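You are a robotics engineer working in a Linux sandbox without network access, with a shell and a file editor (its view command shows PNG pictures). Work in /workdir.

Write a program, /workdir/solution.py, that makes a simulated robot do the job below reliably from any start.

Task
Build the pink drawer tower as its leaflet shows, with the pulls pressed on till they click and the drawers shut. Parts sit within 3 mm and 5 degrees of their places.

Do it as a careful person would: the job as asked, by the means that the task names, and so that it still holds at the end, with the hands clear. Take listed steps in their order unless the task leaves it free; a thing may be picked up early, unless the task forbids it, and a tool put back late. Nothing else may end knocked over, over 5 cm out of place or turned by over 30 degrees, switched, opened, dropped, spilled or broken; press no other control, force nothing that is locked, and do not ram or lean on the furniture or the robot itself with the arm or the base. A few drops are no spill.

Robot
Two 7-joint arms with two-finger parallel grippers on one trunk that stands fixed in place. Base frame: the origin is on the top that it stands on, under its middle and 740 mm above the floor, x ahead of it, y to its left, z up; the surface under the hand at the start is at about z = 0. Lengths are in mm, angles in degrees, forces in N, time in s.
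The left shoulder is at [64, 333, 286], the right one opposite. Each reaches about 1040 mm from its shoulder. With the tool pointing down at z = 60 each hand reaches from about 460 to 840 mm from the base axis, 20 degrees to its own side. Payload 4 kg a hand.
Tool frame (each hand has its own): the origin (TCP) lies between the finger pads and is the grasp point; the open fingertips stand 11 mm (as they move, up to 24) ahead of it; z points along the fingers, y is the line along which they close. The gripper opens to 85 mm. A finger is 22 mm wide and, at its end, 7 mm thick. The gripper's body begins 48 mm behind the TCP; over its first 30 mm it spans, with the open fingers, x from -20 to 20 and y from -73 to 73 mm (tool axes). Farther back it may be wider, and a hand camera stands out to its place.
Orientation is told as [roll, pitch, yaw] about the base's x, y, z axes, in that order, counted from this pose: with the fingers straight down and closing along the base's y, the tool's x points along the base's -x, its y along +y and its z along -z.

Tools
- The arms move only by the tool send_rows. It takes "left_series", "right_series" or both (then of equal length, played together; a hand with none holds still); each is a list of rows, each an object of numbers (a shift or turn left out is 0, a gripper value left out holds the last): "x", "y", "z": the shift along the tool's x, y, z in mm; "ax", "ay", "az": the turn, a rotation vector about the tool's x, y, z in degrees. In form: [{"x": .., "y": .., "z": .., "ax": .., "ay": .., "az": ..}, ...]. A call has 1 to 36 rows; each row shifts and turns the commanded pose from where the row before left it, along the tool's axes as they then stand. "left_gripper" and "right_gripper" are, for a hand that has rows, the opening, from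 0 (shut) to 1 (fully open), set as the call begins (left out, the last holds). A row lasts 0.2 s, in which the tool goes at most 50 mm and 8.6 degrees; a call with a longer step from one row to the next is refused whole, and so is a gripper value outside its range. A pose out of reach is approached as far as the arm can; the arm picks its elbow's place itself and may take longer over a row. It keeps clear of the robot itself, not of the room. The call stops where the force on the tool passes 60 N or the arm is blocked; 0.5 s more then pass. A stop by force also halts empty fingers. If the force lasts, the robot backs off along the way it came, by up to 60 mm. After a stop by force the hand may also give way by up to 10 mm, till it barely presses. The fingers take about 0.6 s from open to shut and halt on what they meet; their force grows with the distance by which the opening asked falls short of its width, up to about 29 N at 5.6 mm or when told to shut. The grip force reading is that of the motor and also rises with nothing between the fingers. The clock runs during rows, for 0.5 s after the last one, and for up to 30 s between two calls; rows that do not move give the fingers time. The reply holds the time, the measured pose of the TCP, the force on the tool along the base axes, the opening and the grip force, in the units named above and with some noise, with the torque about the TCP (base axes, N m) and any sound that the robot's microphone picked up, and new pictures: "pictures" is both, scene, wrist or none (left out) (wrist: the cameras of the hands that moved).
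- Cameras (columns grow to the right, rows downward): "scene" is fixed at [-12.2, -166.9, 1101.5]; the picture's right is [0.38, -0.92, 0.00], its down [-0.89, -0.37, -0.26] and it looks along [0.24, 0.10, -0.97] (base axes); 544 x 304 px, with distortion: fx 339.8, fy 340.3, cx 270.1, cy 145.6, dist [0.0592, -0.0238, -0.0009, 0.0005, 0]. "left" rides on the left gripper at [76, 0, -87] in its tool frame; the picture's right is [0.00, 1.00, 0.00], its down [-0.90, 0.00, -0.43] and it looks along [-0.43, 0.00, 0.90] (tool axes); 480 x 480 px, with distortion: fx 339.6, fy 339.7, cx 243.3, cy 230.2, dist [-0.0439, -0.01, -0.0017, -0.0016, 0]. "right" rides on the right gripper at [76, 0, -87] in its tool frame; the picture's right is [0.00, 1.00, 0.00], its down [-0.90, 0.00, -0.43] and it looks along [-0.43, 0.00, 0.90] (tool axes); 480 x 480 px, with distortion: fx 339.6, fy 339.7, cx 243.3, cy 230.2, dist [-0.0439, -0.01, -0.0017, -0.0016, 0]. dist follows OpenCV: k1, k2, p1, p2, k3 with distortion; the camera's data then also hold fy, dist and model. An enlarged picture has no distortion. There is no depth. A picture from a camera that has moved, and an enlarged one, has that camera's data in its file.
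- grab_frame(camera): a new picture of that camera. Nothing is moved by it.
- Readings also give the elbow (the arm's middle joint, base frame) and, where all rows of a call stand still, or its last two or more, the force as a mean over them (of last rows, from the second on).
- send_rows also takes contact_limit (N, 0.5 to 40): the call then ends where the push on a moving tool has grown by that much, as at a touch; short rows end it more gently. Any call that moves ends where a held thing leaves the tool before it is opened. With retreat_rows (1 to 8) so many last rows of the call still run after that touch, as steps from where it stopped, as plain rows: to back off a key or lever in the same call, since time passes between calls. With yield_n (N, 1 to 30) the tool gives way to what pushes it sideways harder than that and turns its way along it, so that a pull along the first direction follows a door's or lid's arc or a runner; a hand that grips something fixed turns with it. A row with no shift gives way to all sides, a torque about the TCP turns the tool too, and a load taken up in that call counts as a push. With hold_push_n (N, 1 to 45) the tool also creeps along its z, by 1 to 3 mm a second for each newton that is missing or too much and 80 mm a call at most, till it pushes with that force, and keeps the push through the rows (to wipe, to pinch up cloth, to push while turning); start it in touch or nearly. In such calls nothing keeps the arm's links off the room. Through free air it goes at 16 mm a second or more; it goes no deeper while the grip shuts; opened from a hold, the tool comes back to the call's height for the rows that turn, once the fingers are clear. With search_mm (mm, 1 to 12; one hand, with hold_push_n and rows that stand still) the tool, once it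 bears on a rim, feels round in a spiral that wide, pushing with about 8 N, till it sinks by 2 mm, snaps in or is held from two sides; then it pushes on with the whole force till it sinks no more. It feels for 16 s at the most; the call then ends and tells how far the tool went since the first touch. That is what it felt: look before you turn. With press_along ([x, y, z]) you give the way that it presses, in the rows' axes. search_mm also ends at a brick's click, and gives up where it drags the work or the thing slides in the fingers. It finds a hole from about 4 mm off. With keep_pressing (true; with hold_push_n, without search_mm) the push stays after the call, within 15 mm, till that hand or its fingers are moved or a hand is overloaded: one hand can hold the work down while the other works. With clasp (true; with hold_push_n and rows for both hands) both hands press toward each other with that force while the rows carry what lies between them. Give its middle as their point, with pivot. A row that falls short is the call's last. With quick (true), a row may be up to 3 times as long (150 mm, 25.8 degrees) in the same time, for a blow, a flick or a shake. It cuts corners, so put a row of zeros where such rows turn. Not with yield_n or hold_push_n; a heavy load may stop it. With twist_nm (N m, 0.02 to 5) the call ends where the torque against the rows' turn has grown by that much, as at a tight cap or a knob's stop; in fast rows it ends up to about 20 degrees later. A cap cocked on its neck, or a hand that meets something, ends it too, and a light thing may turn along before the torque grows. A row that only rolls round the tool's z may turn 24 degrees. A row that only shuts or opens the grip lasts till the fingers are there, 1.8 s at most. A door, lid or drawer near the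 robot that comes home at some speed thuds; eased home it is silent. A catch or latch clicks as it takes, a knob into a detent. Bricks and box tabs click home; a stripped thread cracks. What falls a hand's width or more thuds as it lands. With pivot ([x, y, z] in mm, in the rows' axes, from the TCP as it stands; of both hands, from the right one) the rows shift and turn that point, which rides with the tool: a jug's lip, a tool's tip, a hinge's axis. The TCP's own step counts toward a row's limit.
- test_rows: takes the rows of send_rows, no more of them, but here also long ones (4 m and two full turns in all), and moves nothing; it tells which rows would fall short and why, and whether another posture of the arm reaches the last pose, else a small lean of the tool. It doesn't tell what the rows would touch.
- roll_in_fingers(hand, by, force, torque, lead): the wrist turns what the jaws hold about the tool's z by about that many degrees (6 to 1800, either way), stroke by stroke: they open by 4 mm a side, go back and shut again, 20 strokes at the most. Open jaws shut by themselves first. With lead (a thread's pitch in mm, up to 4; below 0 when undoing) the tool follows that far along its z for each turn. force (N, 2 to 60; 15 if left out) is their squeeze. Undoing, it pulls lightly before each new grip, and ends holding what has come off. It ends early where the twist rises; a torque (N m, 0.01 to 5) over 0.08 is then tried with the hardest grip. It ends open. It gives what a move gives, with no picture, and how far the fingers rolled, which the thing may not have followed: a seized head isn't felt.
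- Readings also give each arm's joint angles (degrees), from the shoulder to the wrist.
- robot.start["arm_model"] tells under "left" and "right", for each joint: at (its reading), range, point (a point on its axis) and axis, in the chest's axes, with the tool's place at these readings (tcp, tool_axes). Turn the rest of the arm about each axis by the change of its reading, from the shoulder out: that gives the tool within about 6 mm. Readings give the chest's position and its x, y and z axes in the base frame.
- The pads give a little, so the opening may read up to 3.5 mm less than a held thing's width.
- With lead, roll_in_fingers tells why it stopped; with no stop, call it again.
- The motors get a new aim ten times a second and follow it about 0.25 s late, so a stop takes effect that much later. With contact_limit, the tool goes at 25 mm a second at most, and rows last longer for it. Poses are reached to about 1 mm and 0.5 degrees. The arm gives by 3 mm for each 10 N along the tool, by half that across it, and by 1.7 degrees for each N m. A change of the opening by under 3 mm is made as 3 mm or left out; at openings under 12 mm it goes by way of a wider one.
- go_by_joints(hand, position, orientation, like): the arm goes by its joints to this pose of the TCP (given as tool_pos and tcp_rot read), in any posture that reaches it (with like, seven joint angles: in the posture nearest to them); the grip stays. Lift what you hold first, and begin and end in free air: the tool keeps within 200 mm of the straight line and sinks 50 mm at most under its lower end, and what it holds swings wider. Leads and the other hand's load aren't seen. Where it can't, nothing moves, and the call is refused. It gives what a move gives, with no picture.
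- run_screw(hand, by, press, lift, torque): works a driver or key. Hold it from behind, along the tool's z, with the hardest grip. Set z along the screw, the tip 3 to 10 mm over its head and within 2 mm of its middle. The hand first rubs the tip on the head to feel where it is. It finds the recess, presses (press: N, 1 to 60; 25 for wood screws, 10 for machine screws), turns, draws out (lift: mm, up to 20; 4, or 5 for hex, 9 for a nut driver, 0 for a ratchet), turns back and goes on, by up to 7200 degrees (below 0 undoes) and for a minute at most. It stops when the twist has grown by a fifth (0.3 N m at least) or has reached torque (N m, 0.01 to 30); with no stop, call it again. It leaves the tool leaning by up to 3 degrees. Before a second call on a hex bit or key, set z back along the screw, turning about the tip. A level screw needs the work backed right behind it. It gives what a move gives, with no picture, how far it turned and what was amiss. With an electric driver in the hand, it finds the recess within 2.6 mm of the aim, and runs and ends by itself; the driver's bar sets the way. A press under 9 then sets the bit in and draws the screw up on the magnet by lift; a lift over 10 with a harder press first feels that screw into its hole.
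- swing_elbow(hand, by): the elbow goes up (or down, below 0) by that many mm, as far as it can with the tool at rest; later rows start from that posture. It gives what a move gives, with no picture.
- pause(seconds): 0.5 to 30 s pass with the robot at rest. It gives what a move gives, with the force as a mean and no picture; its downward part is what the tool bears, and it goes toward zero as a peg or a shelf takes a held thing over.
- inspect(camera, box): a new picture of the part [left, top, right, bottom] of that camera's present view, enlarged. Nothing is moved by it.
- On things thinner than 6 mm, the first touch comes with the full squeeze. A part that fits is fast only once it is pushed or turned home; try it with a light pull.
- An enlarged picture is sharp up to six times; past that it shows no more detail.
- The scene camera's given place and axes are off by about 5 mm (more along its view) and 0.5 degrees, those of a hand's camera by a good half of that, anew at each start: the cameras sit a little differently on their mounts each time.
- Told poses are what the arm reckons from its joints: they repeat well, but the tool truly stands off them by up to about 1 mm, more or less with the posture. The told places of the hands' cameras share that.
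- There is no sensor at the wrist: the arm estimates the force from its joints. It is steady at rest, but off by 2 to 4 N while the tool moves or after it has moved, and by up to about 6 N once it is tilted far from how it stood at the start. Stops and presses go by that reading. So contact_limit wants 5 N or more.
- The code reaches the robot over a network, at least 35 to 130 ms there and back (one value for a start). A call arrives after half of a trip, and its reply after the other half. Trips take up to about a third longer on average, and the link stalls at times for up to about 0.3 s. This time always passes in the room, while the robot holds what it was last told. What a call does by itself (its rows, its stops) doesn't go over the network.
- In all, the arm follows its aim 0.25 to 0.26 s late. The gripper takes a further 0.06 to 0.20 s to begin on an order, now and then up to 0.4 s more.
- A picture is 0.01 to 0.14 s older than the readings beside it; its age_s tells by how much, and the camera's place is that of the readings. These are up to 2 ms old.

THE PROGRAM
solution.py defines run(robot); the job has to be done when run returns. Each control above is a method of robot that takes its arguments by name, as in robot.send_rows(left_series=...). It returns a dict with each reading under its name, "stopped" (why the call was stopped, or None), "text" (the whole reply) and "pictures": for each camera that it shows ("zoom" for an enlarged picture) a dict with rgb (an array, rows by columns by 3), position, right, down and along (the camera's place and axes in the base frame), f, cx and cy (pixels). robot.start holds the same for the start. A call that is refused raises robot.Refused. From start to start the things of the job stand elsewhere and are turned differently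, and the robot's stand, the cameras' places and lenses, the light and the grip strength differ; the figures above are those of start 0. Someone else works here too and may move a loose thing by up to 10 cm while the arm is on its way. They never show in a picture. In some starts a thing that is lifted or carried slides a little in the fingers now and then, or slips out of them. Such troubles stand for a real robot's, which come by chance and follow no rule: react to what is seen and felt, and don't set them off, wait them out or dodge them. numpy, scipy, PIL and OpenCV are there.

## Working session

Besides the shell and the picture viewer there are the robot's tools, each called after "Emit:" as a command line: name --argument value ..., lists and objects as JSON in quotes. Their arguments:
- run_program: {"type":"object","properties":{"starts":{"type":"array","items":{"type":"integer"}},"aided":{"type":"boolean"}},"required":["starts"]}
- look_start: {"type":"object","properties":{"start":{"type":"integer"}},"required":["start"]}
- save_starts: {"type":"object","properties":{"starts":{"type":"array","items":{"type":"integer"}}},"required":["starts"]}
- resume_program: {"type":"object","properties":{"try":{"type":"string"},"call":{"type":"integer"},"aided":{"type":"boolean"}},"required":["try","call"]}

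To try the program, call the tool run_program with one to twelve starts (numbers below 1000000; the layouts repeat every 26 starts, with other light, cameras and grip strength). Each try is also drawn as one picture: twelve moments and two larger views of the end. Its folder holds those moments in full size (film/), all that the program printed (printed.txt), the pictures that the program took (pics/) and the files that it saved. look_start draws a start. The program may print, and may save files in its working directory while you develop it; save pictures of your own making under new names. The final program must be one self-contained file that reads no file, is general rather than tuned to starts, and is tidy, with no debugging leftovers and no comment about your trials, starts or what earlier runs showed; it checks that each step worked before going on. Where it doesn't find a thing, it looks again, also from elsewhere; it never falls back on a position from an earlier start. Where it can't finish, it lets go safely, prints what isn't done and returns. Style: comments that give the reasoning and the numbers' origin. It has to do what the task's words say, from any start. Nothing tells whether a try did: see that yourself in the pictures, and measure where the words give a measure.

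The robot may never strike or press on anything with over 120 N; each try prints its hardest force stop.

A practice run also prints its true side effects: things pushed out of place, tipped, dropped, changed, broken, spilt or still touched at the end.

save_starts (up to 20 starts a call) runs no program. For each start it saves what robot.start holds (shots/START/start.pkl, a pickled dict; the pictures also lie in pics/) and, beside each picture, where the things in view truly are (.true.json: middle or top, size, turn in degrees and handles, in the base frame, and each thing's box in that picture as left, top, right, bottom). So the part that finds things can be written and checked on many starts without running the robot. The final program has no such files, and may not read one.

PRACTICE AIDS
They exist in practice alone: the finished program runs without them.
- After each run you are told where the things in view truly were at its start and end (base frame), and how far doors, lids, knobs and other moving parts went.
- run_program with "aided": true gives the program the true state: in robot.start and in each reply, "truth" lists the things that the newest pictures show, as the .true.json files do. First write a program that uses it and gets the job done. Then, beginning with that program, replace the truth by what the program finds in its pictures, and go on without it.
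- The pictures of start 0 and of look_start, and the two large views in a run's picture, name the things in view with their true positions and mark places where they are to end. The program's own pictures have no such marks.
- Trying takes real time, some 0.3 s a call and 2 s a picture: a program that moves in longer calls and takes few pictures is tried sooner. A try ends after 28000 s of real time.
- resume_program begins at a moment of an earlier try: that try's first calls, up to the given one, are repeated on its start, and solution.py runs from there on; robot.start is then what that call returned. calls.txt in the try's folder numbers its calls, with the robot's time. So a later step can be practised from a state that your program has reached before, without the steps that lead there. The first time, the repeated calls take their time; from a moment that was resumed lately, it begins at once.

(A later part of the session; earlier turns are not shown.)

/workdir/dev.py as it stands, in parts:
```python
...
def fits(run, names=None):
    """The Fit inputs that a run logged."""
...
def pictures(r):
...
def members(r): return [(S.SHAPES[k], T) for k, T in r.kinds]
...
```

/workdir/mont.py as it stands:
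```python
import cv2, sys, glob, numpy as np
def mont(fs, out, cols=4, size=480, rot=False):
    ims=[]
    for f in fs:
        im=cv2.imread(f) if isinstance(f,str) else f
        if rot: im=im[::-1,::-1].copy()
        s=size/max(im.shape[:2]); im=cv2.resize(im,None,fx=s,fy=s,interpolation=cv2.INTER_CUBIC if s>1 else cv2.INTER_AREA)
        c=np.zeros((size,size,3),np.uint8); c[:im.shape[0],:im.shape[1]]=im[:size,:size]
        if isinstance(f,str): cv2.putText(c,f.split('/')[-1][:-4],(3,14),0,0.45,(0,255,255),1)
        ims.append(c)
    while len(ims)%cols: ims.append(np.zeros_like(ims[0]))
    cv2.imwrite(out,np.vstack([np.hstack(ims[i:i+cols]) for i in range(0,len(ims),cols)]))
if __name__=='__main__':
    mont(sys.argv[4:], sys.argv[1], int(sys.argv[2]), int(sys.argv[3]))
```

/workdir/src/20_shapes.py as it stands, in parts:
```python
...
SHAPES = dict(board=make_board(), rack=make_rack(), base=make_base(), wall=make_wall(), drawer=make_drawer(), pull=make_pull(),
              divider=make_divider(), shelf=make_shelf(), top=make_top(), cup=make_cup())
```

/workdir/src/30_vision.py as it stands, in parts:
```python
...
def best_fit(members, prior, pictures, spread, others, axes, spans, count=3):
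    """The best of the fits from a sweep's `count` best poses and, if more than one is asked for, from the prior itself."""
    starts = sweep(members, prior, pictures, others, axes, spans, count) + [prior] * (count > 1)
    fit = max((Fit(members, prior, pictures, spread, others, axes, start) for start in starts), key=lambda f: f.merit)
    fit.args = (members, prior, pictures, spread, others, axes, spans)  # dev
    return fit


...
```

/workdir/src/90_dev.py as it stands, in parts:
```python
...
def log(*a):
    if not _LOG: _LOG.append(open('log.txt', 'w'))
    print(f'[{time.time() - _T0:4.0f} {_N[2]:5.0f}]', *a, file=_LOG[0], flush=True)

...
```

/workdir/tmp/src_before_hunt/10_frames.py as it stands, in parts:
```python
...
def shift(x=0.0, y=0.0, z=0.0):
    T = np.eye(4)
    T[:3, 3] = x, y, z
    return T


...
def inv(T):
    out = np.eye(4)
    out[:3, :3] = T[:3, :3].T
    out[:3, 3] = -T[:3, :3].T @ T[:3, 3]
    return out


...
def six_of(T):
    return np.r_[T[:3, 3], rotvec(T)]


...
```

```bash
cd /workdir && ./lg 028_start132 5 5 | grep -E "hand_|slid|lowered|SETB|drawer at|PLAN|CHECK div" | cut -c1-130 | head -64 | awk '{$1="";$2="";print}' | sed 's/doubt.*//; s/ fit //' | paste -sd' ' | fold -w 220; ls runs/028_start132/ | grep -E "f0(5|6|7)" | tr '\n' ' '
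```

```text
  PLAN divider [ 412. -324. 17.] right width 3.0 cost 0.04 leans 0 0  f055 hand_divider match 0.68 seen 47    slid [-1.26 0.52 -0.25 -0.41 -0.55 -0.26]   drawer at [ 0.24 -2.95 8.75 -0.01 0.02 -0.13]   lowered [-0.07 -0.
05 -0.74 -0.43 -0.26 0.28]  f058 hand_divider match 0.69 seen 22    slid [ 0. -0.17 6.87 0.04 0.04 0.12]   SETBACK the divider has turned in the fingers, or does not rest where it should  f063 hand_divider match 0.67 see
n 51    slid [-2.47 0.71 -0.95 -0.21 0.86 -0.25]   drawer at [ 0.07 -4.04 8.7 -0.01 0.01 0.2 ]   lowered [-0.65 0.11 19.33 0.14 -0.08 -0.03]  f066 hand_divider match 0.70 seen 41    slid [-0.94 -0.23 -1.34 -0.11 -3.56 -0
.16]   lowered [-0.07 0.42 18.43 -0.14 0.16 -0.44]  f067 hand_divider match 0.77 seen 38    slid [-0.11 -0.04 -0. -0.04 -0.24 -0.1 ]   lowered [ 0. -0.32 22.32 -0.15 0.16 0.06]  f068 hand_divider match 0.73 seen 42    sl
id [ 0.09 0.2 0.11 -0.1 0.12 -0.05]   lowered [ 0.01 -0.38 18.33 -0.25 0.06 0.17]  f069 hand_divider match 0.76 seen 38    slid [ 0.08 -0.05 0.09 -0.03 0.14 -0.07]   lowered [-0.6 0.48 18.45 0.05 -0.14 0.15]  f070 hand_d
ivider match 0.77 seen 40    slid [-0.23 0.18 -0.15 -0.13 0.17 0. ]   SETBACK the divider does not go in  f075 hand_divider match 0.64 seen 43    slid [-0.24 0.13 -0.17 -0.01 -0.02 -0.03]   drawer at [-0.35 -4.2 8.62 -0.
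02 0.01 0.13]   lowered [ 0.03 0.13 22.83 0.13 -0.14 -0.27]  f078 hand_divider match 0.68 seen 82    slid [ 0.41 0.53 0.22 0.09 -0.46 -0.7 ]   lowered [-1.14 0.37 18.29 0.24 0.36 0.12]  f079 hand_divider match 0.78 seen 
35    slid [ 0.19 -0.26 0.14 -0.01 -0.34 -0.12]   lowered [-0.21 0.11 22.31 0.14 0.16 0.03]  f080 hand_divider match 0.78 seen 36    slid [ 0.33 -0.26 0.21 -0.02 -0.4 -0.13]   lowered [-0.33 -0.55 21.91 0.14 0.16 0.03]  
f081 hand_divider match 0.76 seen 40    slid [ 0.16 0.03 0.29 0.01 0.56 -0.1 ]   lowered [-0.12 -0.74 21.6 -0.16 0.06 0.15]  f082 hand_divider match 0.79 seen 44    slid [-0.36 0.13 -0.19 -0.01 0.09 -0.04]   lowered [-0.
53 -0.56 17.11 -0.06 0.06 0.14]  f083 hand_divider match 0.73 seen 41    slid [-0.31 0.06 0.07 -0.04 1.78 -0.01]   lowered [ 0.23 -0.61 21.32 -0.07 -0.24 -0.26]  f084 hand_divider match 0.78 seen 37    slid [-0.4 -0.15 -
0.2 -0.02 0.24 -0.05]   lowered [-0.57 0.68 16.89 0.04 0.36 -0.06]  f085 hand_divider match 0.71 seen 40    slid [-0.03 0.05 0.26 0.01 0.81 -0.09]   lowered [-0.46 -0.64 20.89 -0.26 0.36 -0.05]  f086 hand_divider match 0
.73 seen 40    slid [-0.26 0.04 0.21 -0.01 1.87 -0.06]   SETBACK the divider does not go in  f091 hand_divider match 0.61 seen 87    slid [ 1.44 0.44 0.45 0.22 0.97 -0.83]   lowered [ 0.5 -0.54 -2.58 0.11 -0.05 -0.04]   
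PLAN divider [174. 58. 16.] left width 3.0 cost 0.29 leans 0 0  f094 hand_divider match 0.63 seen 53    slid [-1.98 0.24 -0.57 0. -0.38 0.14]
f050_hand_pull0.jpg f051_tower0.jpg f052_host0.jpg f053_check_pull0.jpg f054_see_divider0.jpg f055_hand_divider0.jpg f056_tower0.jpg f057_host0.jpg f057_host1.jpg f058_hand_divider0.jpg f059_tower0.jpg f060_check_wall0.jpg f061_tower0.jpg f062_check_wall0.jpg f063_hand_divider0.jpg f064_tower0.jpg f065_host0.jpg f065_host1.jpg f066_hand_divider0.jpg f067_hand_divider0.jpg f068_hand_divider0.jpg f069_hand_divider0.jpg f070_hand_divider0.jpg f071_tower0.jpg f072_check_wall0.jpg f073_tower0.jpg f074_check_wall0.jpg f075_hand_divider0.jpg f076_tower0.jpg f077_host0.jpg f077_host1.jpg f078_hand_divider0.jpg f079_hand_divider0.jpg 
```

```bash
cd /workdir && d=runs/028_start132; python3 mont.py tmp/m.png 4 420 $d/f055_h* $d/f057_host1* $d/f058_h* $d/f063_h* $d/f065_host1* $d/f066_h* $d/f067_h* $d/f068_h* $d/f019_t* $d/f020_h* $d/f028_h* $d/f029_h*
```

```text
(no output)
```

View /workdir/tmp/m.png

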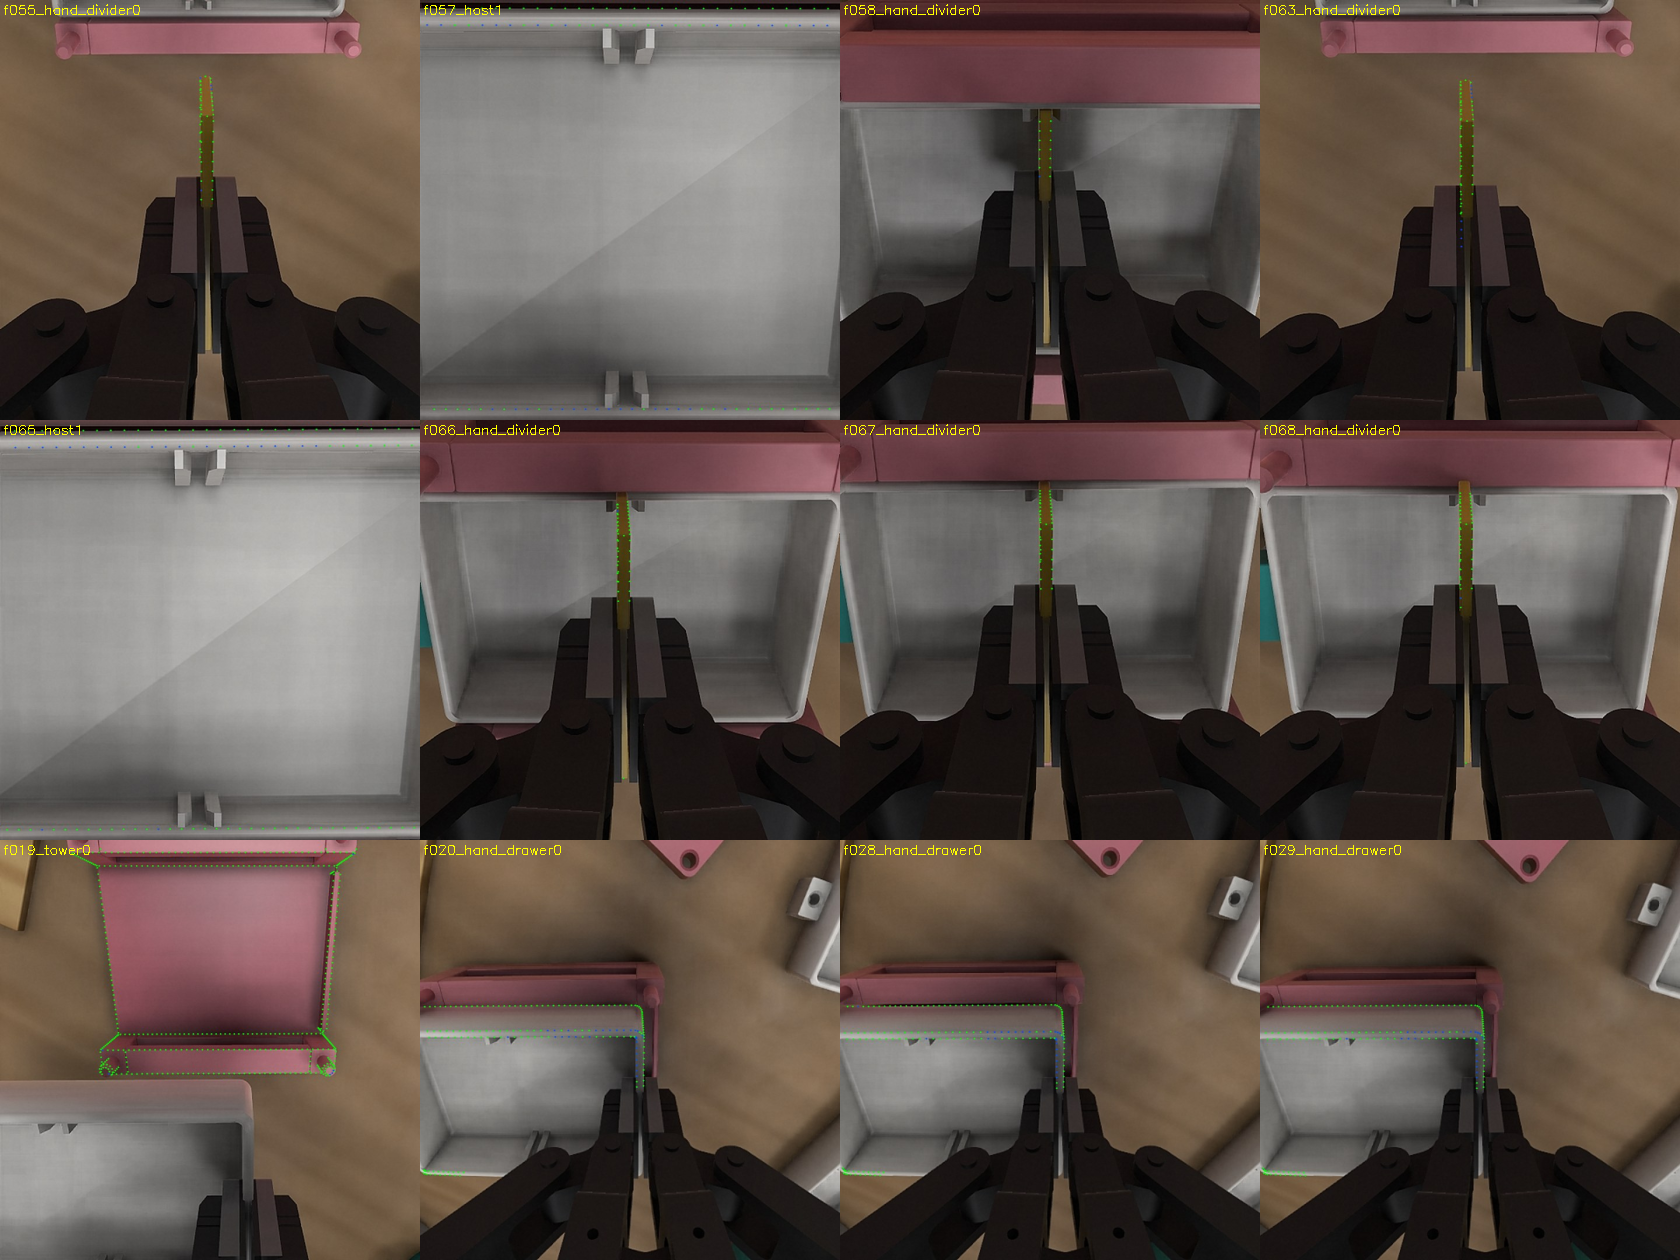

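```bash
cd /workdir && sed -n 150,378p src/30_vision.py
```

```text
        grid = np.stack(np.meshgrid(*ticks, [level]), -1)[:, :, 0]
        local = apply(inv(self.pose), grid)
        steep = np.maximum(unit(self.pose[:3, 3] - grid)[..., 2], 0) ** 8 * (local[..., 2] > 0.5 * norm(local))
        uv, steep = (cv2.resize(np.float32(a), None, fx=4, fy=4)[:cells[1], :cells[0]] for a in (self.pixel(local), steep))
        return uv, steep * cv2.remap(self.open_view(), uv, None, cv2.INTER_NEAREST)

    def edges(self):
        """How surely each pixel lies on an edge, from 0 to 1, and the direction across that edge."""
        def make():
            gx, gy = (cv2.Sobel(self.channels(), cv2.CV_32F, *d, scale=1 / 8) for d in ((1, 0), (0, 1)))
            xx, yy, xy = dot(gx, gx), dot(gy, gy), dot(gx, gy)
            size = np.sqrt(xx + yy)
            return size / (size + 0.03) * (size >= 0.7 * cv2.dilate(size, np.ones((3, 3), np.uint8))), 0.5 * np.arctan2(2 * xy, xx - yy)
        return self._kept('edges', make)

    def edge_maps(self, blur):
        """For 8 directions: how near each pixel is to an edge that runs across that direction."""
        def make():
            strength, across = self.edges()
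            reach = cv2.getStructuringElement(cv2.MORPH_ELLIPSE, (2 * blur + 1,) * 2)
            return np.stack([cv2.GaussianBlur(cv2.dilate(strength * np.cos(across - a) ** 8, reach), (0, 0), 0.6 * blur)
                             for a in np.float32(np.arange(8) * np.pi / 8)])
        return self._kept(('edges', blur), make)


def reconcile(pictures, colour, spot, reach):
    """The tool stands up to a millimetre off its reading, differently in each posture. Across the plane of two lines of sight
    that shows, for a patch of colour at the `spot` has to begin and end alike in both pictures; their cameras are moved till it does."""
    eyes = [picture.pose[:3, 3] - spot for picture in pictures]
    across, ticks, lags = unit(np.cross(*eyes)), np.arange(-reach, reach, 0.2), np.arange(-15, 16)
    grid = spot + ticks[:, None, None] * across + ticks[::4, None] * unit(eyes[0] - eyes[1])
    first, second = (ndimage.gaussian_filter1d(np.minimum(sample(p.colour(colour), p.project(grid)).sum(1), 4), 2, order=1) for p in pictures)
    lag = max(lags, key=lambda k: (0.3 + first @ np.roll(second, k)) * np.exp(-0.5 * (k / 15) ** 2))
    for picture, share in zip(pictures, (-0.1, 0.1)):
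        picture.told = shift(*share * lag * across) @ picture.told


def hidden(points, eye, solids, grow=0.0):
    """Which points have one of the solids, (pose, boxes) each, between them and the eye."""
    out = np.zeros(len(points), bool)
    for pose, boxes in solids:
        back = inv(pose)
        start = np.float32(apply(back, points).T[:, None])
        step = np.float32(apply(back, eye)[:, None, None]) - start + np.float32(1e-12)
        a, b = ((np.float32(side.T[..., None]) - start) / step for side in (boxes[:, 0] - grow, boxes[:, 1] + grow))
        enter, leave = np.minimum(a, b).max(0), np.maximum(a, b).min(0)
        out |= ((enter < leave) & (leave > 0) & (enter < 1)).any(0)
    return out


class Outline:
    """The edge points of a group of parts that one picture should show.
    `members` are (shape, pose within the group); `others` are solids that may hide them."""

    def __init__(self, members, pose, picture, others=()):
        self.picture = picture
        eye = picture.pose[:3, 3]
        own = [(pose @ place, shape.boxes) for shape, place in members]
        found = []
        for shape, place in members:
            e, T = shape.edges, pose @ place
            point, tangent, n1, n2 = apply(T, e[:, :3]), *(e[:, k:k + 3] @ T[:3, :3].T for k in (3, 6, 9))
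            view = unit(eye - point)
            f1, f2 = dot(n1, view), dot(n2, view)
            contour = (f1 > 0) != (f2 > 0)
            # On a bevel the contour lies where the view grazes it, and a crease in its middle.
            out = unit(np.where(contour[:, None], n1 * abs(f2)[:, None] + n2 * abs(f1)[:, None], n1 + n2))
            point = point + e[:, 12:13] * (out - (n1 + n2) / (1 + dot(n1, n2))[:, None])
            keep = contour | ((f1 > 0) & (e[:, 13] == 0))
            keep &= picture.within(picture.project(point), 3) & (abs(dot(tangent, view)) < 0.985)
            rows = np.c_[point, tangent, out, contour, e[:, 14] * norm(np.cross(tangent, view)),
                         np.full(len(e), COLOURS.index(shape.colour))]
            found.append(rows[keep])
        rows = np.vstack(found)
        rows = rows[~hidden(rows[:, :3] + 0.5 * rows[:, 6:9], eye, own, -0.1)]
        rows = rows[~hidden(rows[:, :3] + 0.8 * unit(eye - rows[:, :3]), eye, others, 0.2)]
        rows = rows[~hidden(rows[:, :3], eye, picture.blinds, 1.0)]
        world = rows[:, :3]
        self.points, self.contour, self.length = apply(inv(pose), world), rows[:, 9] > 0, rows[:, 10]
        self.colours = rows[:, 11].astype(int)
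        self.uv = picture.project(world)
        along = unit(picture.project(world + 0.1 * rows[:, 3:6]) - self.uv)
        normal = np.c_[along[:, 1], -along[:, 0]]
        outward = dot(picture.project(world + 0.1 * rows[:, 6:9]) - self.uv, normal) >= 0
        self.normal = np.where(outward[:, None], normal, -normal)
        self.scale = picture.f[0] / norm(world - eye)  # pixels to the mm
        # Edges that fall within two pixels of each other share one edge in the picture.
        gaps, reach = np.float32(self.uv[:, None] - self.uv), 2.5 * self.scale
        across, lengthwise = dot(gaps, np.float32(self.normal)), dot(gaps, np.float32(along))
        crowd = (np.exp(-0.125 * across ** 2) * np.maximum(1 - abs(lengthwise) / np.float32(reach), 0)).T @ self.length / 2.5
        self.weight = self.length * np.where(self.contour, 1.0, 0.6) / np.maximum(crowd, 1) ** 1.5
        # Errors of neighbouring points go together: 20 mm of edge count as one reading good to 0.15 mm or half a pixel.
        self.firmness = self.weight / 20 / (0.5 ** 2 + (0.15 * self.scale) ** 2)

    def colour_at(self, uv):
        """The colour map of each point's own part, at places shaped (..., points, 2)."""
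        return sum((self.colours == k) * sample(self.picture.colour(COLOURS[k]), uv) for k in np.unique(self.colours))

    def flow(self, pose, axes):
        """Pixels that each point moves for each of the six small motions in the frame `axes`."""
        local = apply(inv(axes) @ pose, self.points)
        steps = [0 * local] + [e + 0 * local for e in np.eye(3)] + [local @ np.radians(np.cross(e, np.eye(3))) for e in np.eye(3)]
        uv = self.picture.project(apply(axes, local + 0.01 * np.array(steps)))
        return np.moveaxis(uv[1:] - uv[0], 0, -1) / 0.01

    def gradient(self, pose, axes):
        """The same across each point's edge."""
        return np.einsum('nd,ndk->nk', self.normal, self.flow(pose, axes))

    def peaks(self, reach):
        """Offsets along each point's normal, and how much each looks like this edge."""
        steps = np.arange(-reach - 1, reach + 1.01, 0.5)
        uv = self.uv + steps[:, None, None] * self.normal
        side = np.c_[-self.normal[:, 1], self.normal[:, 0]]
        profile = sum(sample(self.picture.channels(), uv + k * side) for k in (-1.5, 0, 1.5)) / 3
        slope = norm(profile[2:] - profile[:-2])
        left, mid, right = slope[:-2], slope[1:-1], slope[2:]
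        offset = steps[2:-2, None] + 0.25 * (left - right) / np.minimum(left - 2 * mid + right, -1e-6)
        uv = uv[2:-2]
        inner, outer = self.colour_at(uv - 2.5 * self.normal), self.colour_at(uv + 2.5 * self.normal)
        # A contour has the part's colour inside and counts more with another outside; a crease has it on both sides.
        # Light from the neighbours tints a part, so the wrong colour only weakens an edge.
        fits = np.where(self.contour, inner * (1 - P['outer'] * outer), np.sqrt(inner * outer))
        strength = mid ** 2 / (mid ** 2 + P['s0'] ** 2) * (0.6 + 0.4 * mid / (mid + 0.1))
        return offset, np.where((mid > left) & (mid >= right), strength * (P['floor'] + (1 - P['floor']) * fits), 0.0), fits


P = dict(floor=0.5, outer=0.35, s0=0.02, region=0.25, sfloor=0.5, splain=0.3)


def sweep(members, pose, pictures, others, axes, spans, count):
    """The best few poses on a grid: `spans` gives (reach, step) for some of the six motions in the frame `axes`."""
    ticks = [np.arange(-int(r / s), int(r / s) + 1) * s for r, s in spans.values()]
    grid = np.array(list(itertools.product(*ticks)))
    score = np.zeros(len(grid))
    for picture in pictures:
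        o = Outline(members, pose, picture, others)
        if len(o.uv) < 8:
            continue
        flow = o.flow(pose, axes)[:, :, list(spans)]
        J = np.einsum('nd,ndk->nk', o.normal, flow) * [s for _, s in spans.values()]
        pixels_a_step, say = np.median(abs(J).sum(1)), leverage(J, o.firmness, 0.1 * np.eye(len(spans)))
        weight = P['splain'] * o.weight + (1 - P['splain']) * say / say.sum() * o.weight.sum()
        maps = picture.edge_maps(int(np.clip(round(0.4 * pixels_a_step), 1, 4)))
        bins = np.round(np.arctan2(o.normal[:, 1], o.normal[:, 0]) / (np.pi / 8)).astype(int) % 8
        aside = np.float32((0.7 * o.scale + 1.5)[:, None] * o.normal)
        for part in np.array_split(np.arange(len(grid)), len(grid) // 300 + 1):
            uv = np.float32(o.uv.ravel() + grid[part] @ flow.reshape(-1, len(spans)).T).reshape(len(part), -1, 2)
            col, row = (np.clip(np.int32(uv[..., k] + 0.5), 0, picture.size[k] - 1) for k in (0, 1))
            inner, outer, edge = o.colour_at(uv - aside), o.colour_at(uv + aside), maps[bins, row, col]
            score[part] += (edge * (P['sfloor'] + (1 - P['sfloor']) * inner)) @ weight + (inner - outer) @ (P['region'] * o.contour * weight)
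    peaks = np.flatnonzero(score >= ndimage.maximum_filter(score.reshape([len(t) for t in ticks]), 3).ravel())
    steps = grid[peaks[np.argsort(-score[peaks])[:count]]] @ np.eye(6)[list(spans)]
    return [tidy(axes @ nudge(six) @ inv(axes) @ pose) for six in steps]


def pull_of_edges(o, width):
    """Each point's offset to its likeliest edge, the trust in it, and how well its colour fits."""
    offset, strength, colour = o.peaks(np.ceil(2.5 * width))
    likely = strength * np.exp(-0.5 * (offset / width) ** 2)
    best = likely.argmax(0), np.arange(len(o.uv))
    return offset[best], likely[best], colour[best]


def leverage(J, weights, stiffness):
    """How much of a pose each edge point decides. The ends of a long thin part are short, but they alone fix it lengthwise."""
    return weights * dot(J @ np.linalg.inv(stiffness + J.T @ (J * weights[:, None])), J)


class Fit:
    """Moves a group of parts from the pose `start` till its edges lie on those of the pictures.
    `spread` is the doubt of `prior` in the six motions of the frame `axes`. Gives the pose, the length of edge
    that is `seen`, the share of it that was found (`match`), and a `merit` by which to compare fits."""

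    WIDTHS = (3.0, 3.0, 2.0, 2.0, 1.4, 1.0, 1.0, 1.0)

    def __init__(self, members, prior, pictures, spread, others, axes, start):
        to_axes, self.pose = inv(prior) @ axes, start
        stiffness = np.diag(1 / np.square(spread))
        self.seen = self.match = self.merit = 0.0
        self.plain = self.colour = self.doubt = 0.0  # dev
        for width in self.WIDTHS:
            here = self.pose @ to_axes
            off, rows, self.pairs = six_of(inv(axes) @ here), [], []
            for o in (Outline(members, self.pose, picture, others) for picture in pictures):
                if len(o.uv):
                    offset, trust, colour = pull_of_edges(o, width)
                    rows.append((o.gradient(self.pose, here), offset, trust, colour, o.weight, o.firmness))
                    self.pairs.append((o, o.uv + offset[:, None] * o.normal, trust * o.firmness))
            if not rows:
                return
            J, offset, trust, colour, weight, firmness = map(np.concatenate, zip(*rows))
            pulls = J.T * trust * firmness
            self.pose = tidy(here @ nudge(np.linalg.solve(stiffness + pulls @ J, pulls @ offset - stiffness @ off)) @ inv(to_axes))
        self.seen, say = weight.sum(), leverage(J, 0.5 * firmness, stiffness)
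        share = P['plain'] * weight / self.seen + (1 - P['plain']) * say / say.sum()
        self.match = trust @ share * ramp(colour @ weight / self.seen, 0.05, 0.4)
        self.merit = self.seen * (self.match - 0.25) - P['pen'] * off @ stiffness @ off
        self.plain, self.colour = trust @ weight / self.seen, colour @ weight / self.seen  # dev
        self.doubt = np.sqrt(np.diag(np.linalg.inv(stiffness + pulls @ J)))  # dev


P['pen'] = 2.0
P['plain'] = 0.3


def best_fit(members, prior, pictures, spread, others, axes, spans, count=3):
    """The best of the fits from a sweep's `count` best poses and, if more than one is asked for, from the prior itself."""
    starts = sweep(members, prior, pictures, others, axes, spans, count) + [prior] * (count > 1)
    fit = max((Fit(members, prior, pictures, spread, others, axes, start) for start in starts), key=lambda f: f.merit)
    fit.args = (members, prior, pictures, spread, others, axes, spans)  # dev
    return fit


def fit_mount(fits):
    """The camera's true place on its mount, and the pose of a plate on the table, from fits of that plate to one picture each,
    with the hand turned different ways. The mount is off by about 4 mm and 0.3 degrees."""
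    mount, pose = fits[0].pairs[0][0].picture.mount, fits[0].pose
    stiffness = np.diag(1 / np.square([4, 4, 4, 0.3, 0.3, 0.3, 50, 50, 0.3, 0.1, 0.1, 20]))
    for _ in range(4):
        H, g = stiffness.copy(), -stiffness @ np.r_[six_of(mount), six_of(inv(flat(*pose[:2, 3], 0, yaw_of(pose))) @ pose)]
        for o, targets, w in (pair for fit in fits for pair in fit.pairs):
            o.picture.mount = mount
            J = np.c_[-o.gradient(pose, o.picture.pose), o.gradient(pose, pose)]
            miss = dot(targets - o.picture.project(apply(pose, o.points)), o.normal)
            H, g = H + J.T @ (J * w[:, None]), g + J.T @ (w * miss)
        step = np.linalg.solve(H, g)
        mount, pose = mount @ nudge(step[:6]), pose @ nudge(step[6:])
    return mount, pose
```

```bash
cd /workdir && cat > t34.py <<'E'
import re, glob, numpy as np, collections, sys
np.set_printoptions(suppress=True, linewidth=200, precision=1)
def nums(s): return np.array([float(x) for x in re.findall(r'-?\d+\.?\d*(?:e-?\d+)?', s)])
rows = []
for f in sorted(glob.glob('runs/0[12][0-9]*/log.txt')):
    run = f.split('/')[1]
    if run < sys.argv[1]: continue
    cur = None; 
    for line in open(f):
        t = line[line.find(']') + 1:].strip()
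        if t.startswith('PLAN'):
            w = t.split(); cur = None if 'STOP' in w else dict(run=run, kind=w[1], arm='L' if 'left' in w else 'R', w=w[w.index('width') + 1], low=[], slid=[], rot=None); 
            if cur: rows.append(cur)
        elif cur is None: continue
        elif t.startswith('slid'): cur['slid'].append(nums(t))
        elif t.startswith('lowered'): cur['low'].append(nums(t))
        elif t.startswith('CHECK ' + cur['kind']) and cur['kind'] != 'wall': cur = None
by = collections.defaultdict(list)
for r in rows:
    if r['low'] and r['slid']: by[r['kind']].append(r)
for k, rs in by.items():
    s = np.array([r['slid'][0] for r in rs]); first = np.array([r['low'][0][2] < (6 if k == 'pull' else 4.5) for r in rs])
    print(k, len(rs), 'first try', first.sum(), 'median slid', np.median(s, 0), 'mad', 1.5 * np.median(abs(s - np.median(s, 0)), 0), 'low', np.median([r['low'][0] for r in rs], 0))
    for r, ok in zip(rs, first):
        if not ok: print('     ', r['run'], r['arm'], r['w'], r['slid'][0], [int(l[2]) for l in r['low']][:12])
E
python3 t34.py 015
```

```text
Traceback (most recent call last):
  File "/workdir/t34.py", line 22, in <module>
    s = np.array([r['slid'][0] for r in rs]); first = np.array([r['low'][0][2] < (6 if k == 'pull' else 4.5) for r in rs])
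ValueError: setting an array element with a sequence. The requested array has an inhomogeneous shape after 1 dimensions. The detected shape was (138,) + inhomogeneous part.
```

```bash
cd /workdir && sed -i "s/cur\['slid'\].append(nums(t))/cur['slid'].append(nums(t)[:6])/; s/cur\['low'\].append(nums(t))/cur['low'].append(nums(t)[:6])/" t34.py && python3 t34.py 020
```

```text
wall 132 first try 127 median slid [-0.1 -0.1 -0.4  0.   0.2  0.1] mad [0.7 0.5 0.9 0.3 0.3 0.2] low [-0.1 -0.   0.4 -0.1  0.   0. ]
      020_start27 R 12 [ 0.8  0.2 -5.1  0.4 -0.2 -0.1] [5, 8, 7, 6, 6, 6, 1]
      020_start34 L 12 [-6.7 -0.3 -2.8 -0.6  8.   0.3] [10, 6, 7, 7, 7, 7, 7, 6, 7, 7, 2]
      020_start34 R 12 [ 0.6  0.  -4.8  0.1 -0.3 -0.6] [4, 6, 6, 6, 6, 0]
      021_start36 R 12 [ 0.3  0.8 -1.1  0.5  0.1  0.5] [5, 0]
      021_start41 R 12 [-1.2  0.  -2.   0.2  0.1 -0.9] [4, 5, 3, 7, 6, 6, 6, 5, 3, 3, 3, 6]
drawer 63 first try 56 median slid [-0.2  0.   0.6 -0.1 -0.3  0. ] mad [0.7 0.6 0.4 0.6 0.3 0.2] low [-0.1 -0.1 -0.2  0.  -0.  -0. ]
      020_start27 L 2.8 [-2.6 -0.4 -2.9 -0.8 -9.2 -0.5] [25, 27, 25, 1]
      020_start34 R 2.8 [-2.1  0.2  2.2  0.6 -2.9 -0.1] [17, 34, 33, 34, 20, 33, 30, 0]
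      022_start48 R 2.8 [-0.4  0.2  4.2 -0.6  1.6  0. ] [33, 0]
      028_start132 R 2.8 [-0.5  0.5  1.2 -0.2 -0.3 -0.2] [32, 33, 33, 32, 32, 32, 32, 0]
      028_start132 R 2.8 [-1.1  0.5  0.9 -0.1 -0.4 -0.3] [32, 32, 32, 31, 31, 30, 33, 0]
      028_start140 L 2.8 [-1.3  0.5  1.   0.2 -0.4  0.6] [31, 31, 30, -2]
      028_start145 L 2.8 [-1.6 -0.8  0.9  0.2 -0.   0. ] [31, -1]
pull 58 first try 52 median slid [-0.7  0.1 -0.3 -0.  -0.2  0. ] mad [1.1 0.3 1.  0.2 1.2 0.2] low [-0.  -0.2  0.6  0.1 -0.  -0.1]
      020_start27 L 26.0 [-0.8  0.   2.6  0.4  3.1 -0.5] [9, -5, -8]
      021_start36 R 26.0 [-1.6  0.  -2.9 -0.1 -1.5  0.1] [10, 8, 3]
      021_start36 R 26.0 [-2.5  0.1 -1.2  0.2  1.6 -0.2] [6, 3]
      022_start48 R 26.0 [-0.2  0.2 -0.3 -0.  -0.3 -0.2] [8, 1]
      022_start54 L 26.0 [-0.8 -0.  -0.8  0.3  1.8 -0.3] [7, 7, 7, 7, 7, 8, 7, 6, 6, 7, 7, 7]
      028_start140 L 26.0 [ 0.2  0.2  1.8 -0.  -1.3  0. ] [7, 1]
divider 63 first try 54 median slid [-0.7  0.1  0.1  0.  -0.4  0. ] mad [0.7 0.3 0.5 0.2 0.5 0.3] low [-0.1 -0.   0.2 -0.  -0.   0. ]
      020_start34 R 3.0 [-1.6  0.   0.2  0.5 -1.4  0.6] [4, 3, 3, 28, 28, -1]
      021_start36 R 3.0 [1.1 0.5 0.3 0.2 0.5 0.8] [24, 23, -2]
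      021_start36 R 3.0 [ 0.3  0.2  0.4  0.1 -0.4 -0.1] [28, 28, 3, 3, 3, 3, 27, 2]
      021_start41 R 3.0 [-5.5  0.9 -1.   0.5 -7.   1.4] [21, 18, 13, 14, 11, 7, 8, 7, 8, 8, 8, 7]
      021_start41 R 3.0 [-2.   0.7 -0.8  0.5  0.1  1. ] [23, 10, 10, 10, 9, 6, 7, 7, 7, 7, 6, 7]
      021_start41 R 3.0 [-5.7  0.7 -0.   0.4 -5.2  1.1] [8, 8, 8, 8, 8, 8, 8, 8, 8, 8, 8, 7]
      026_start67 R 3.0 [-0.6  0.1  3.5  0.2 -0.1 -0.3] [22, -1]
      027_start100 R 3.0 [-1.5 -0.3 -4.9  0.   0.1 -0.3] [22, 21, 21, -3]
      028_start140 R 3.0 [-0.9  0.3  2.5 -0.3 -0.2  0.2] [23, 13, 12, 6, 5, 4, 9, 6, 5]
shelf 41 first try 41 median slid [ 0.2  0.1 -0.4  0.   0.2  0. ] mad [0.6 0.6 0.4 0.2 0.3 0.1] low [-0.  -0.1  0.  -0.1  0.  -0. ]
top 18 first try 16 median slid [ 0.2 -0.2  0.1  0.3  0.1  0. ] mad [0.5 0.5 0.3 0.4 0.4 0.4] low [-0.3 -0.1  0.6 -0.2  0.1 -0. ]
      020_start34 L 69.6 [-0.6  0.1 -0.  -0.  -0.1 -0.2] [14, 0]
      021_start41 L 18.4 [ 0.8 -1.   0.   0.6 -0.1  0.7] [17, 16, 16, 17, 17, 19, 19, 19, 19, 19, 19, 19]
cup 7 first try 7 median slid [-1.1  0.1  0.5  0.2  0.2  0. ] mad [1.5 0.4 0.4 0.1 0.3 0. ] low [-0.1 -0.1 -1.2 -0.  -0.1  0.1]
```

```bash
cd /workdir && cat > t35.py <<'E'
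import sys, re
from dev import *
S.log = lambda *a: None
def nums(s): return np.array([float(x) for x in re.findall(r'-?\d+\.?\d*(?:e-?\d+)?', s)])
kind = sys.argv[1]
for run in sys.argv[2:]:
    rs = {r.n: r for r in fits(run)}
    low = None; tower = host = None
    for line in open(glob.glob(f'runs/{run}*/log.txt')[0]):
        t = line[line.find(']') + 1:].strip()
        if t.startswith('lowered'): low = nums(t)
        if t.startswith('fit f'):
            r = rs[int(t.split()[1][1:])]
            if r.name == 'tower': tower = r
            if r.name == 'host': host = r
            if r.name == 'hand_' + kind and low is not None:
                pic = pictures(r)[0]
                pic.blinds = pic.blinds + [(r.pose, S.SHAPES[kind].boxes)]
                ref = host if kind in ('divider', 'pull') else tower
                T = ref.pose; z = max(m[1][2, 3] for m in ref.kinds)
                fit = S.best_fit(members(ref), T, [pic], (2, 2, 0.5, 0.1, 0.1, 0.5), ref.others, T @ S.shift(z=z + 25), {0: (3, 1), 1: (3, 1)})
                a, b = (S.six_of(S.inv(X) @ r.pose) for X in (T, fit.pose))
                p = S.six_of(S.inv(T) @ r.prior)
                print(run, r.n, 'z', round(low[2]), 'felt', p[:2], 'hand', a[:2], 'both', b[:2], 'dz', round(b[2] - p[2], 1), 'match', round(fit.match, 2), round(fit.seen), fit.doubt[:2])
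            low = None
E
python3 t35.py drawer 028_start132 028_start140 028_start145 028_start147 028_start152 028_start136
```

```text
028_start132 20 z 33 felt [-0.63 -7.57] hand [ 0.   -7.34] both [-1.16 -7.86] dz 0.1 match 0.64 296 [0.12 0.17]
028_start132 27 z 33 felt [-0.66 -7.42] hand [-0.28 -7.65] both [-1.1  -7.73] dz -0.4 match 0.65 299 [0.12 0.17]
028_start132 28 z 33 felt [ 0.72 -7.05] hand [ 0.5  -7.14] both [-0.39 -7.56] dz -0.0 match 0.65 293 [0.12 0.17]
028_start132 29 z 33 felt [-2.44 -6.89] hand [-2.61 -7.14] both [-3.31 -7.34] dz -0.1 match 0.63 299 [0.13 0.18]
028_start132 30 z 33 felt [-0.58 -5.6 ] hand [-0.62 -5.77] both [-1.56 -5.92] dz -0.2 match 0.63 294 [0.13 0.17]
028_start132 31 z 33 felt [-0.6  -8.36] hand [-0.75 -8.42] both [-1.69 -8.6 ] dz -0.1 match 0.63 303 [0.12 0.17]
028_start132 38 z 33 felt [-0.7  -7.16] hand [-0.94 -7.21] both [-1.7  -7.51] dz -0.1 match 0.64 303 [0.13 0.17]
028_start132 39 z 0 felt [ 2.56 -7.17] hand [ 1.73 -7.2 ] both [ 0.69 -7.64] dz 0.4 match 0.65 362 [0.13 0.18]
028_start132 149 z 0 felt [-0.1  -7.34] hand [-0.55 -7.92] both [-0.28 -7.76] dz 0.5 match 0.6 255 [0.16 0.29]
028_start132 194 z 32 felt [-1.08 -8.02] hand [-1.27 -7.77] both [-1.3  -8.46] dz 0.1 match 0.6 286 [0.13 0.17]
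028_start132 201 z 33 felt [-0.29 -7.38] hand [-1.57 -7.25] both [-1.91 -7.76] dz 0.2 match 0.59 290 [0.13 0.17]
028_start132 202 z 32 felt [-0.19 -7.45] hand [-0.96 -7.51] both [-1.1  -8.01] dz 8.1 match 0.59 290 [0.13 0.17]
028_start132 203 z 31 felt [-2.65 -6.76] hand [-3.21 -6.82] both [-3.11 -7.27] dz 8.4 match 0.6 286 [0.13 0.17]
028_start132 204 z 31 felt [-0.87 -5.3 ] hand [-2.22 -5.5 ] both [-2.34 -5.78] dz 0.8 match 0.61 282 [0.13 0.17]
028_start132 205 z 31 felt [-1.38 -8.23] hand [-2.91 -8.17] both [-2.87 -8.62] dz 0.6 match 0.62 288 [0.13 0.17]
028_start132 212 z 34 felt [ 0.18 -6.65] hand [-0.88 -6.83] both [-1.02 -7.16] dz 6.7 match 0.6 306 [0.14 0.16]
028_start132 213 z 0 felt [ 1.24 -6.78] hand [ 0.03 -6.58] both [-0.27 -7.11] dz -0.7 match 0.62 347 [0.16 0.17]
028_start140 21 z 0 felt [ 0.73 -6.54] hand [ 0.27 -6.47] both [-0.43 -6.32] dz -0.2 match 0.63 256 [0.14 0.27]
028_start140 110 z 32 felt [ 1.56 -6.53] hand [ 1.74 -6.49] both [ 2.77 -6.44] dz 0.3 match 0.57 252 [0.14 0.18]
028_start140 119 z 32 felt [-0.05 -7.16] hand [ 0.44 -7.06] both [ 0.97 -7.16] dz -0.4 match 0.59 263 [0.14 0.18]
028_start140 120 z 30 felt [ 2.82 -7.15] hand [ 3.22 -6.93] both [ 2.6  -7.05] dz -0.0 match 0.54 261 [0.15 0.19]
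028_start140 121 z -2 felt [-2.31 -7.48] hand [-2.03 -7.55] both [-1.42 -7.63] dz 0.5 match 0.59 309 [0.18 0.2 ]
028_start140 168 z 0 felt [ 0.22 -6.88] hand [-0.18 -6.19] both [-0.59 -6.5 ] dz 0.3 match 0.56 333 [0.15 0.2 ]
028_start145 24 z 1 felt [-0.26 -7.32] hand [-0.57 -7.19] both [-0.8  -7.58] dz 0.4 match 0.63 314 [0.13 0.18]
028_start145 67 z 31 felt [ 0.72 -6.78] hand [ 2.67 -6.98] both [ 2.62 -7.08] dz 6.9 match 0.48 246 [0.16 0.33]
028_start145 74 z -2 felt [ 0.37 -7.52] hand [ 0.98 -7.92] both [ 1.49 -8.02] dz -0.2 match 0.5 195 [0.16 0.32]
028_start145 119 z 0 felt [ 0.82 -7.96] hand [ 0.28 -7.47] both [-0.  -6.8] dz 0.3 match 0.53 309 [0.14 0.19]
028_start147 26 z 0 felt [-0.17 -7.33] hand [ 0.31 -7.15] both [ 0.45 -7.07] dz 0.4 match 0.64 334 [0.13 0.18]
028_start147 73 z -1 felt [-0.16 -7.26] hand [-0.43 -7.43] both [-0.3  -7.07] dz 0.4 match 0.58 317 [0.15 0.2 ]
028_start147 122 z -1 felt [-0.96 -7.76] hand [-0.7  -7.89] both [-1.47 -7.26] dz 0.5 match 0.59 307 [0.13 0.19]
028_start152 20 z 0 felt [-0.22 -6.44] hand [-0.89 -6.43] both [-0.86 -6.15] dz 0.7 match 0.62 337 [0.13 0.19]
028_start152 66 z -1 felt [ 0.19 -6.78] hand [-0.39 -6.67] both [-0.05 -6.4 ] dz 0.4 match 0.55 338 [0.14 0.16]
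028_start152 109 z -1 felt [ 0.34 -6.69] hand [ 0.21 -6.78] both [ 0.37 -7.12] dz 0.4 match 0.58 291 [0.14 0.27]
028_start136 20 z -1 felt [-0.39 -6.11] hand [-0.16 -6.14] both [-0.32 -6.63] dz 0.4 match 0.66 337 [0.14 0.2 ]
028_start136 72 z -1 felt [ 0.67 -6.62] hand [ 0.21 -5.76] both [-0.03 -5.82] dz 0.2 match 0.6 297 [0.15 0.18]
028_start136 128 z -1 felt [ 0.22 -6.97] hand [ 0.41 -6.85] both [ 0.42 -7.23] dz 0.2 match 0.55 336 [0.14 0.22]
```

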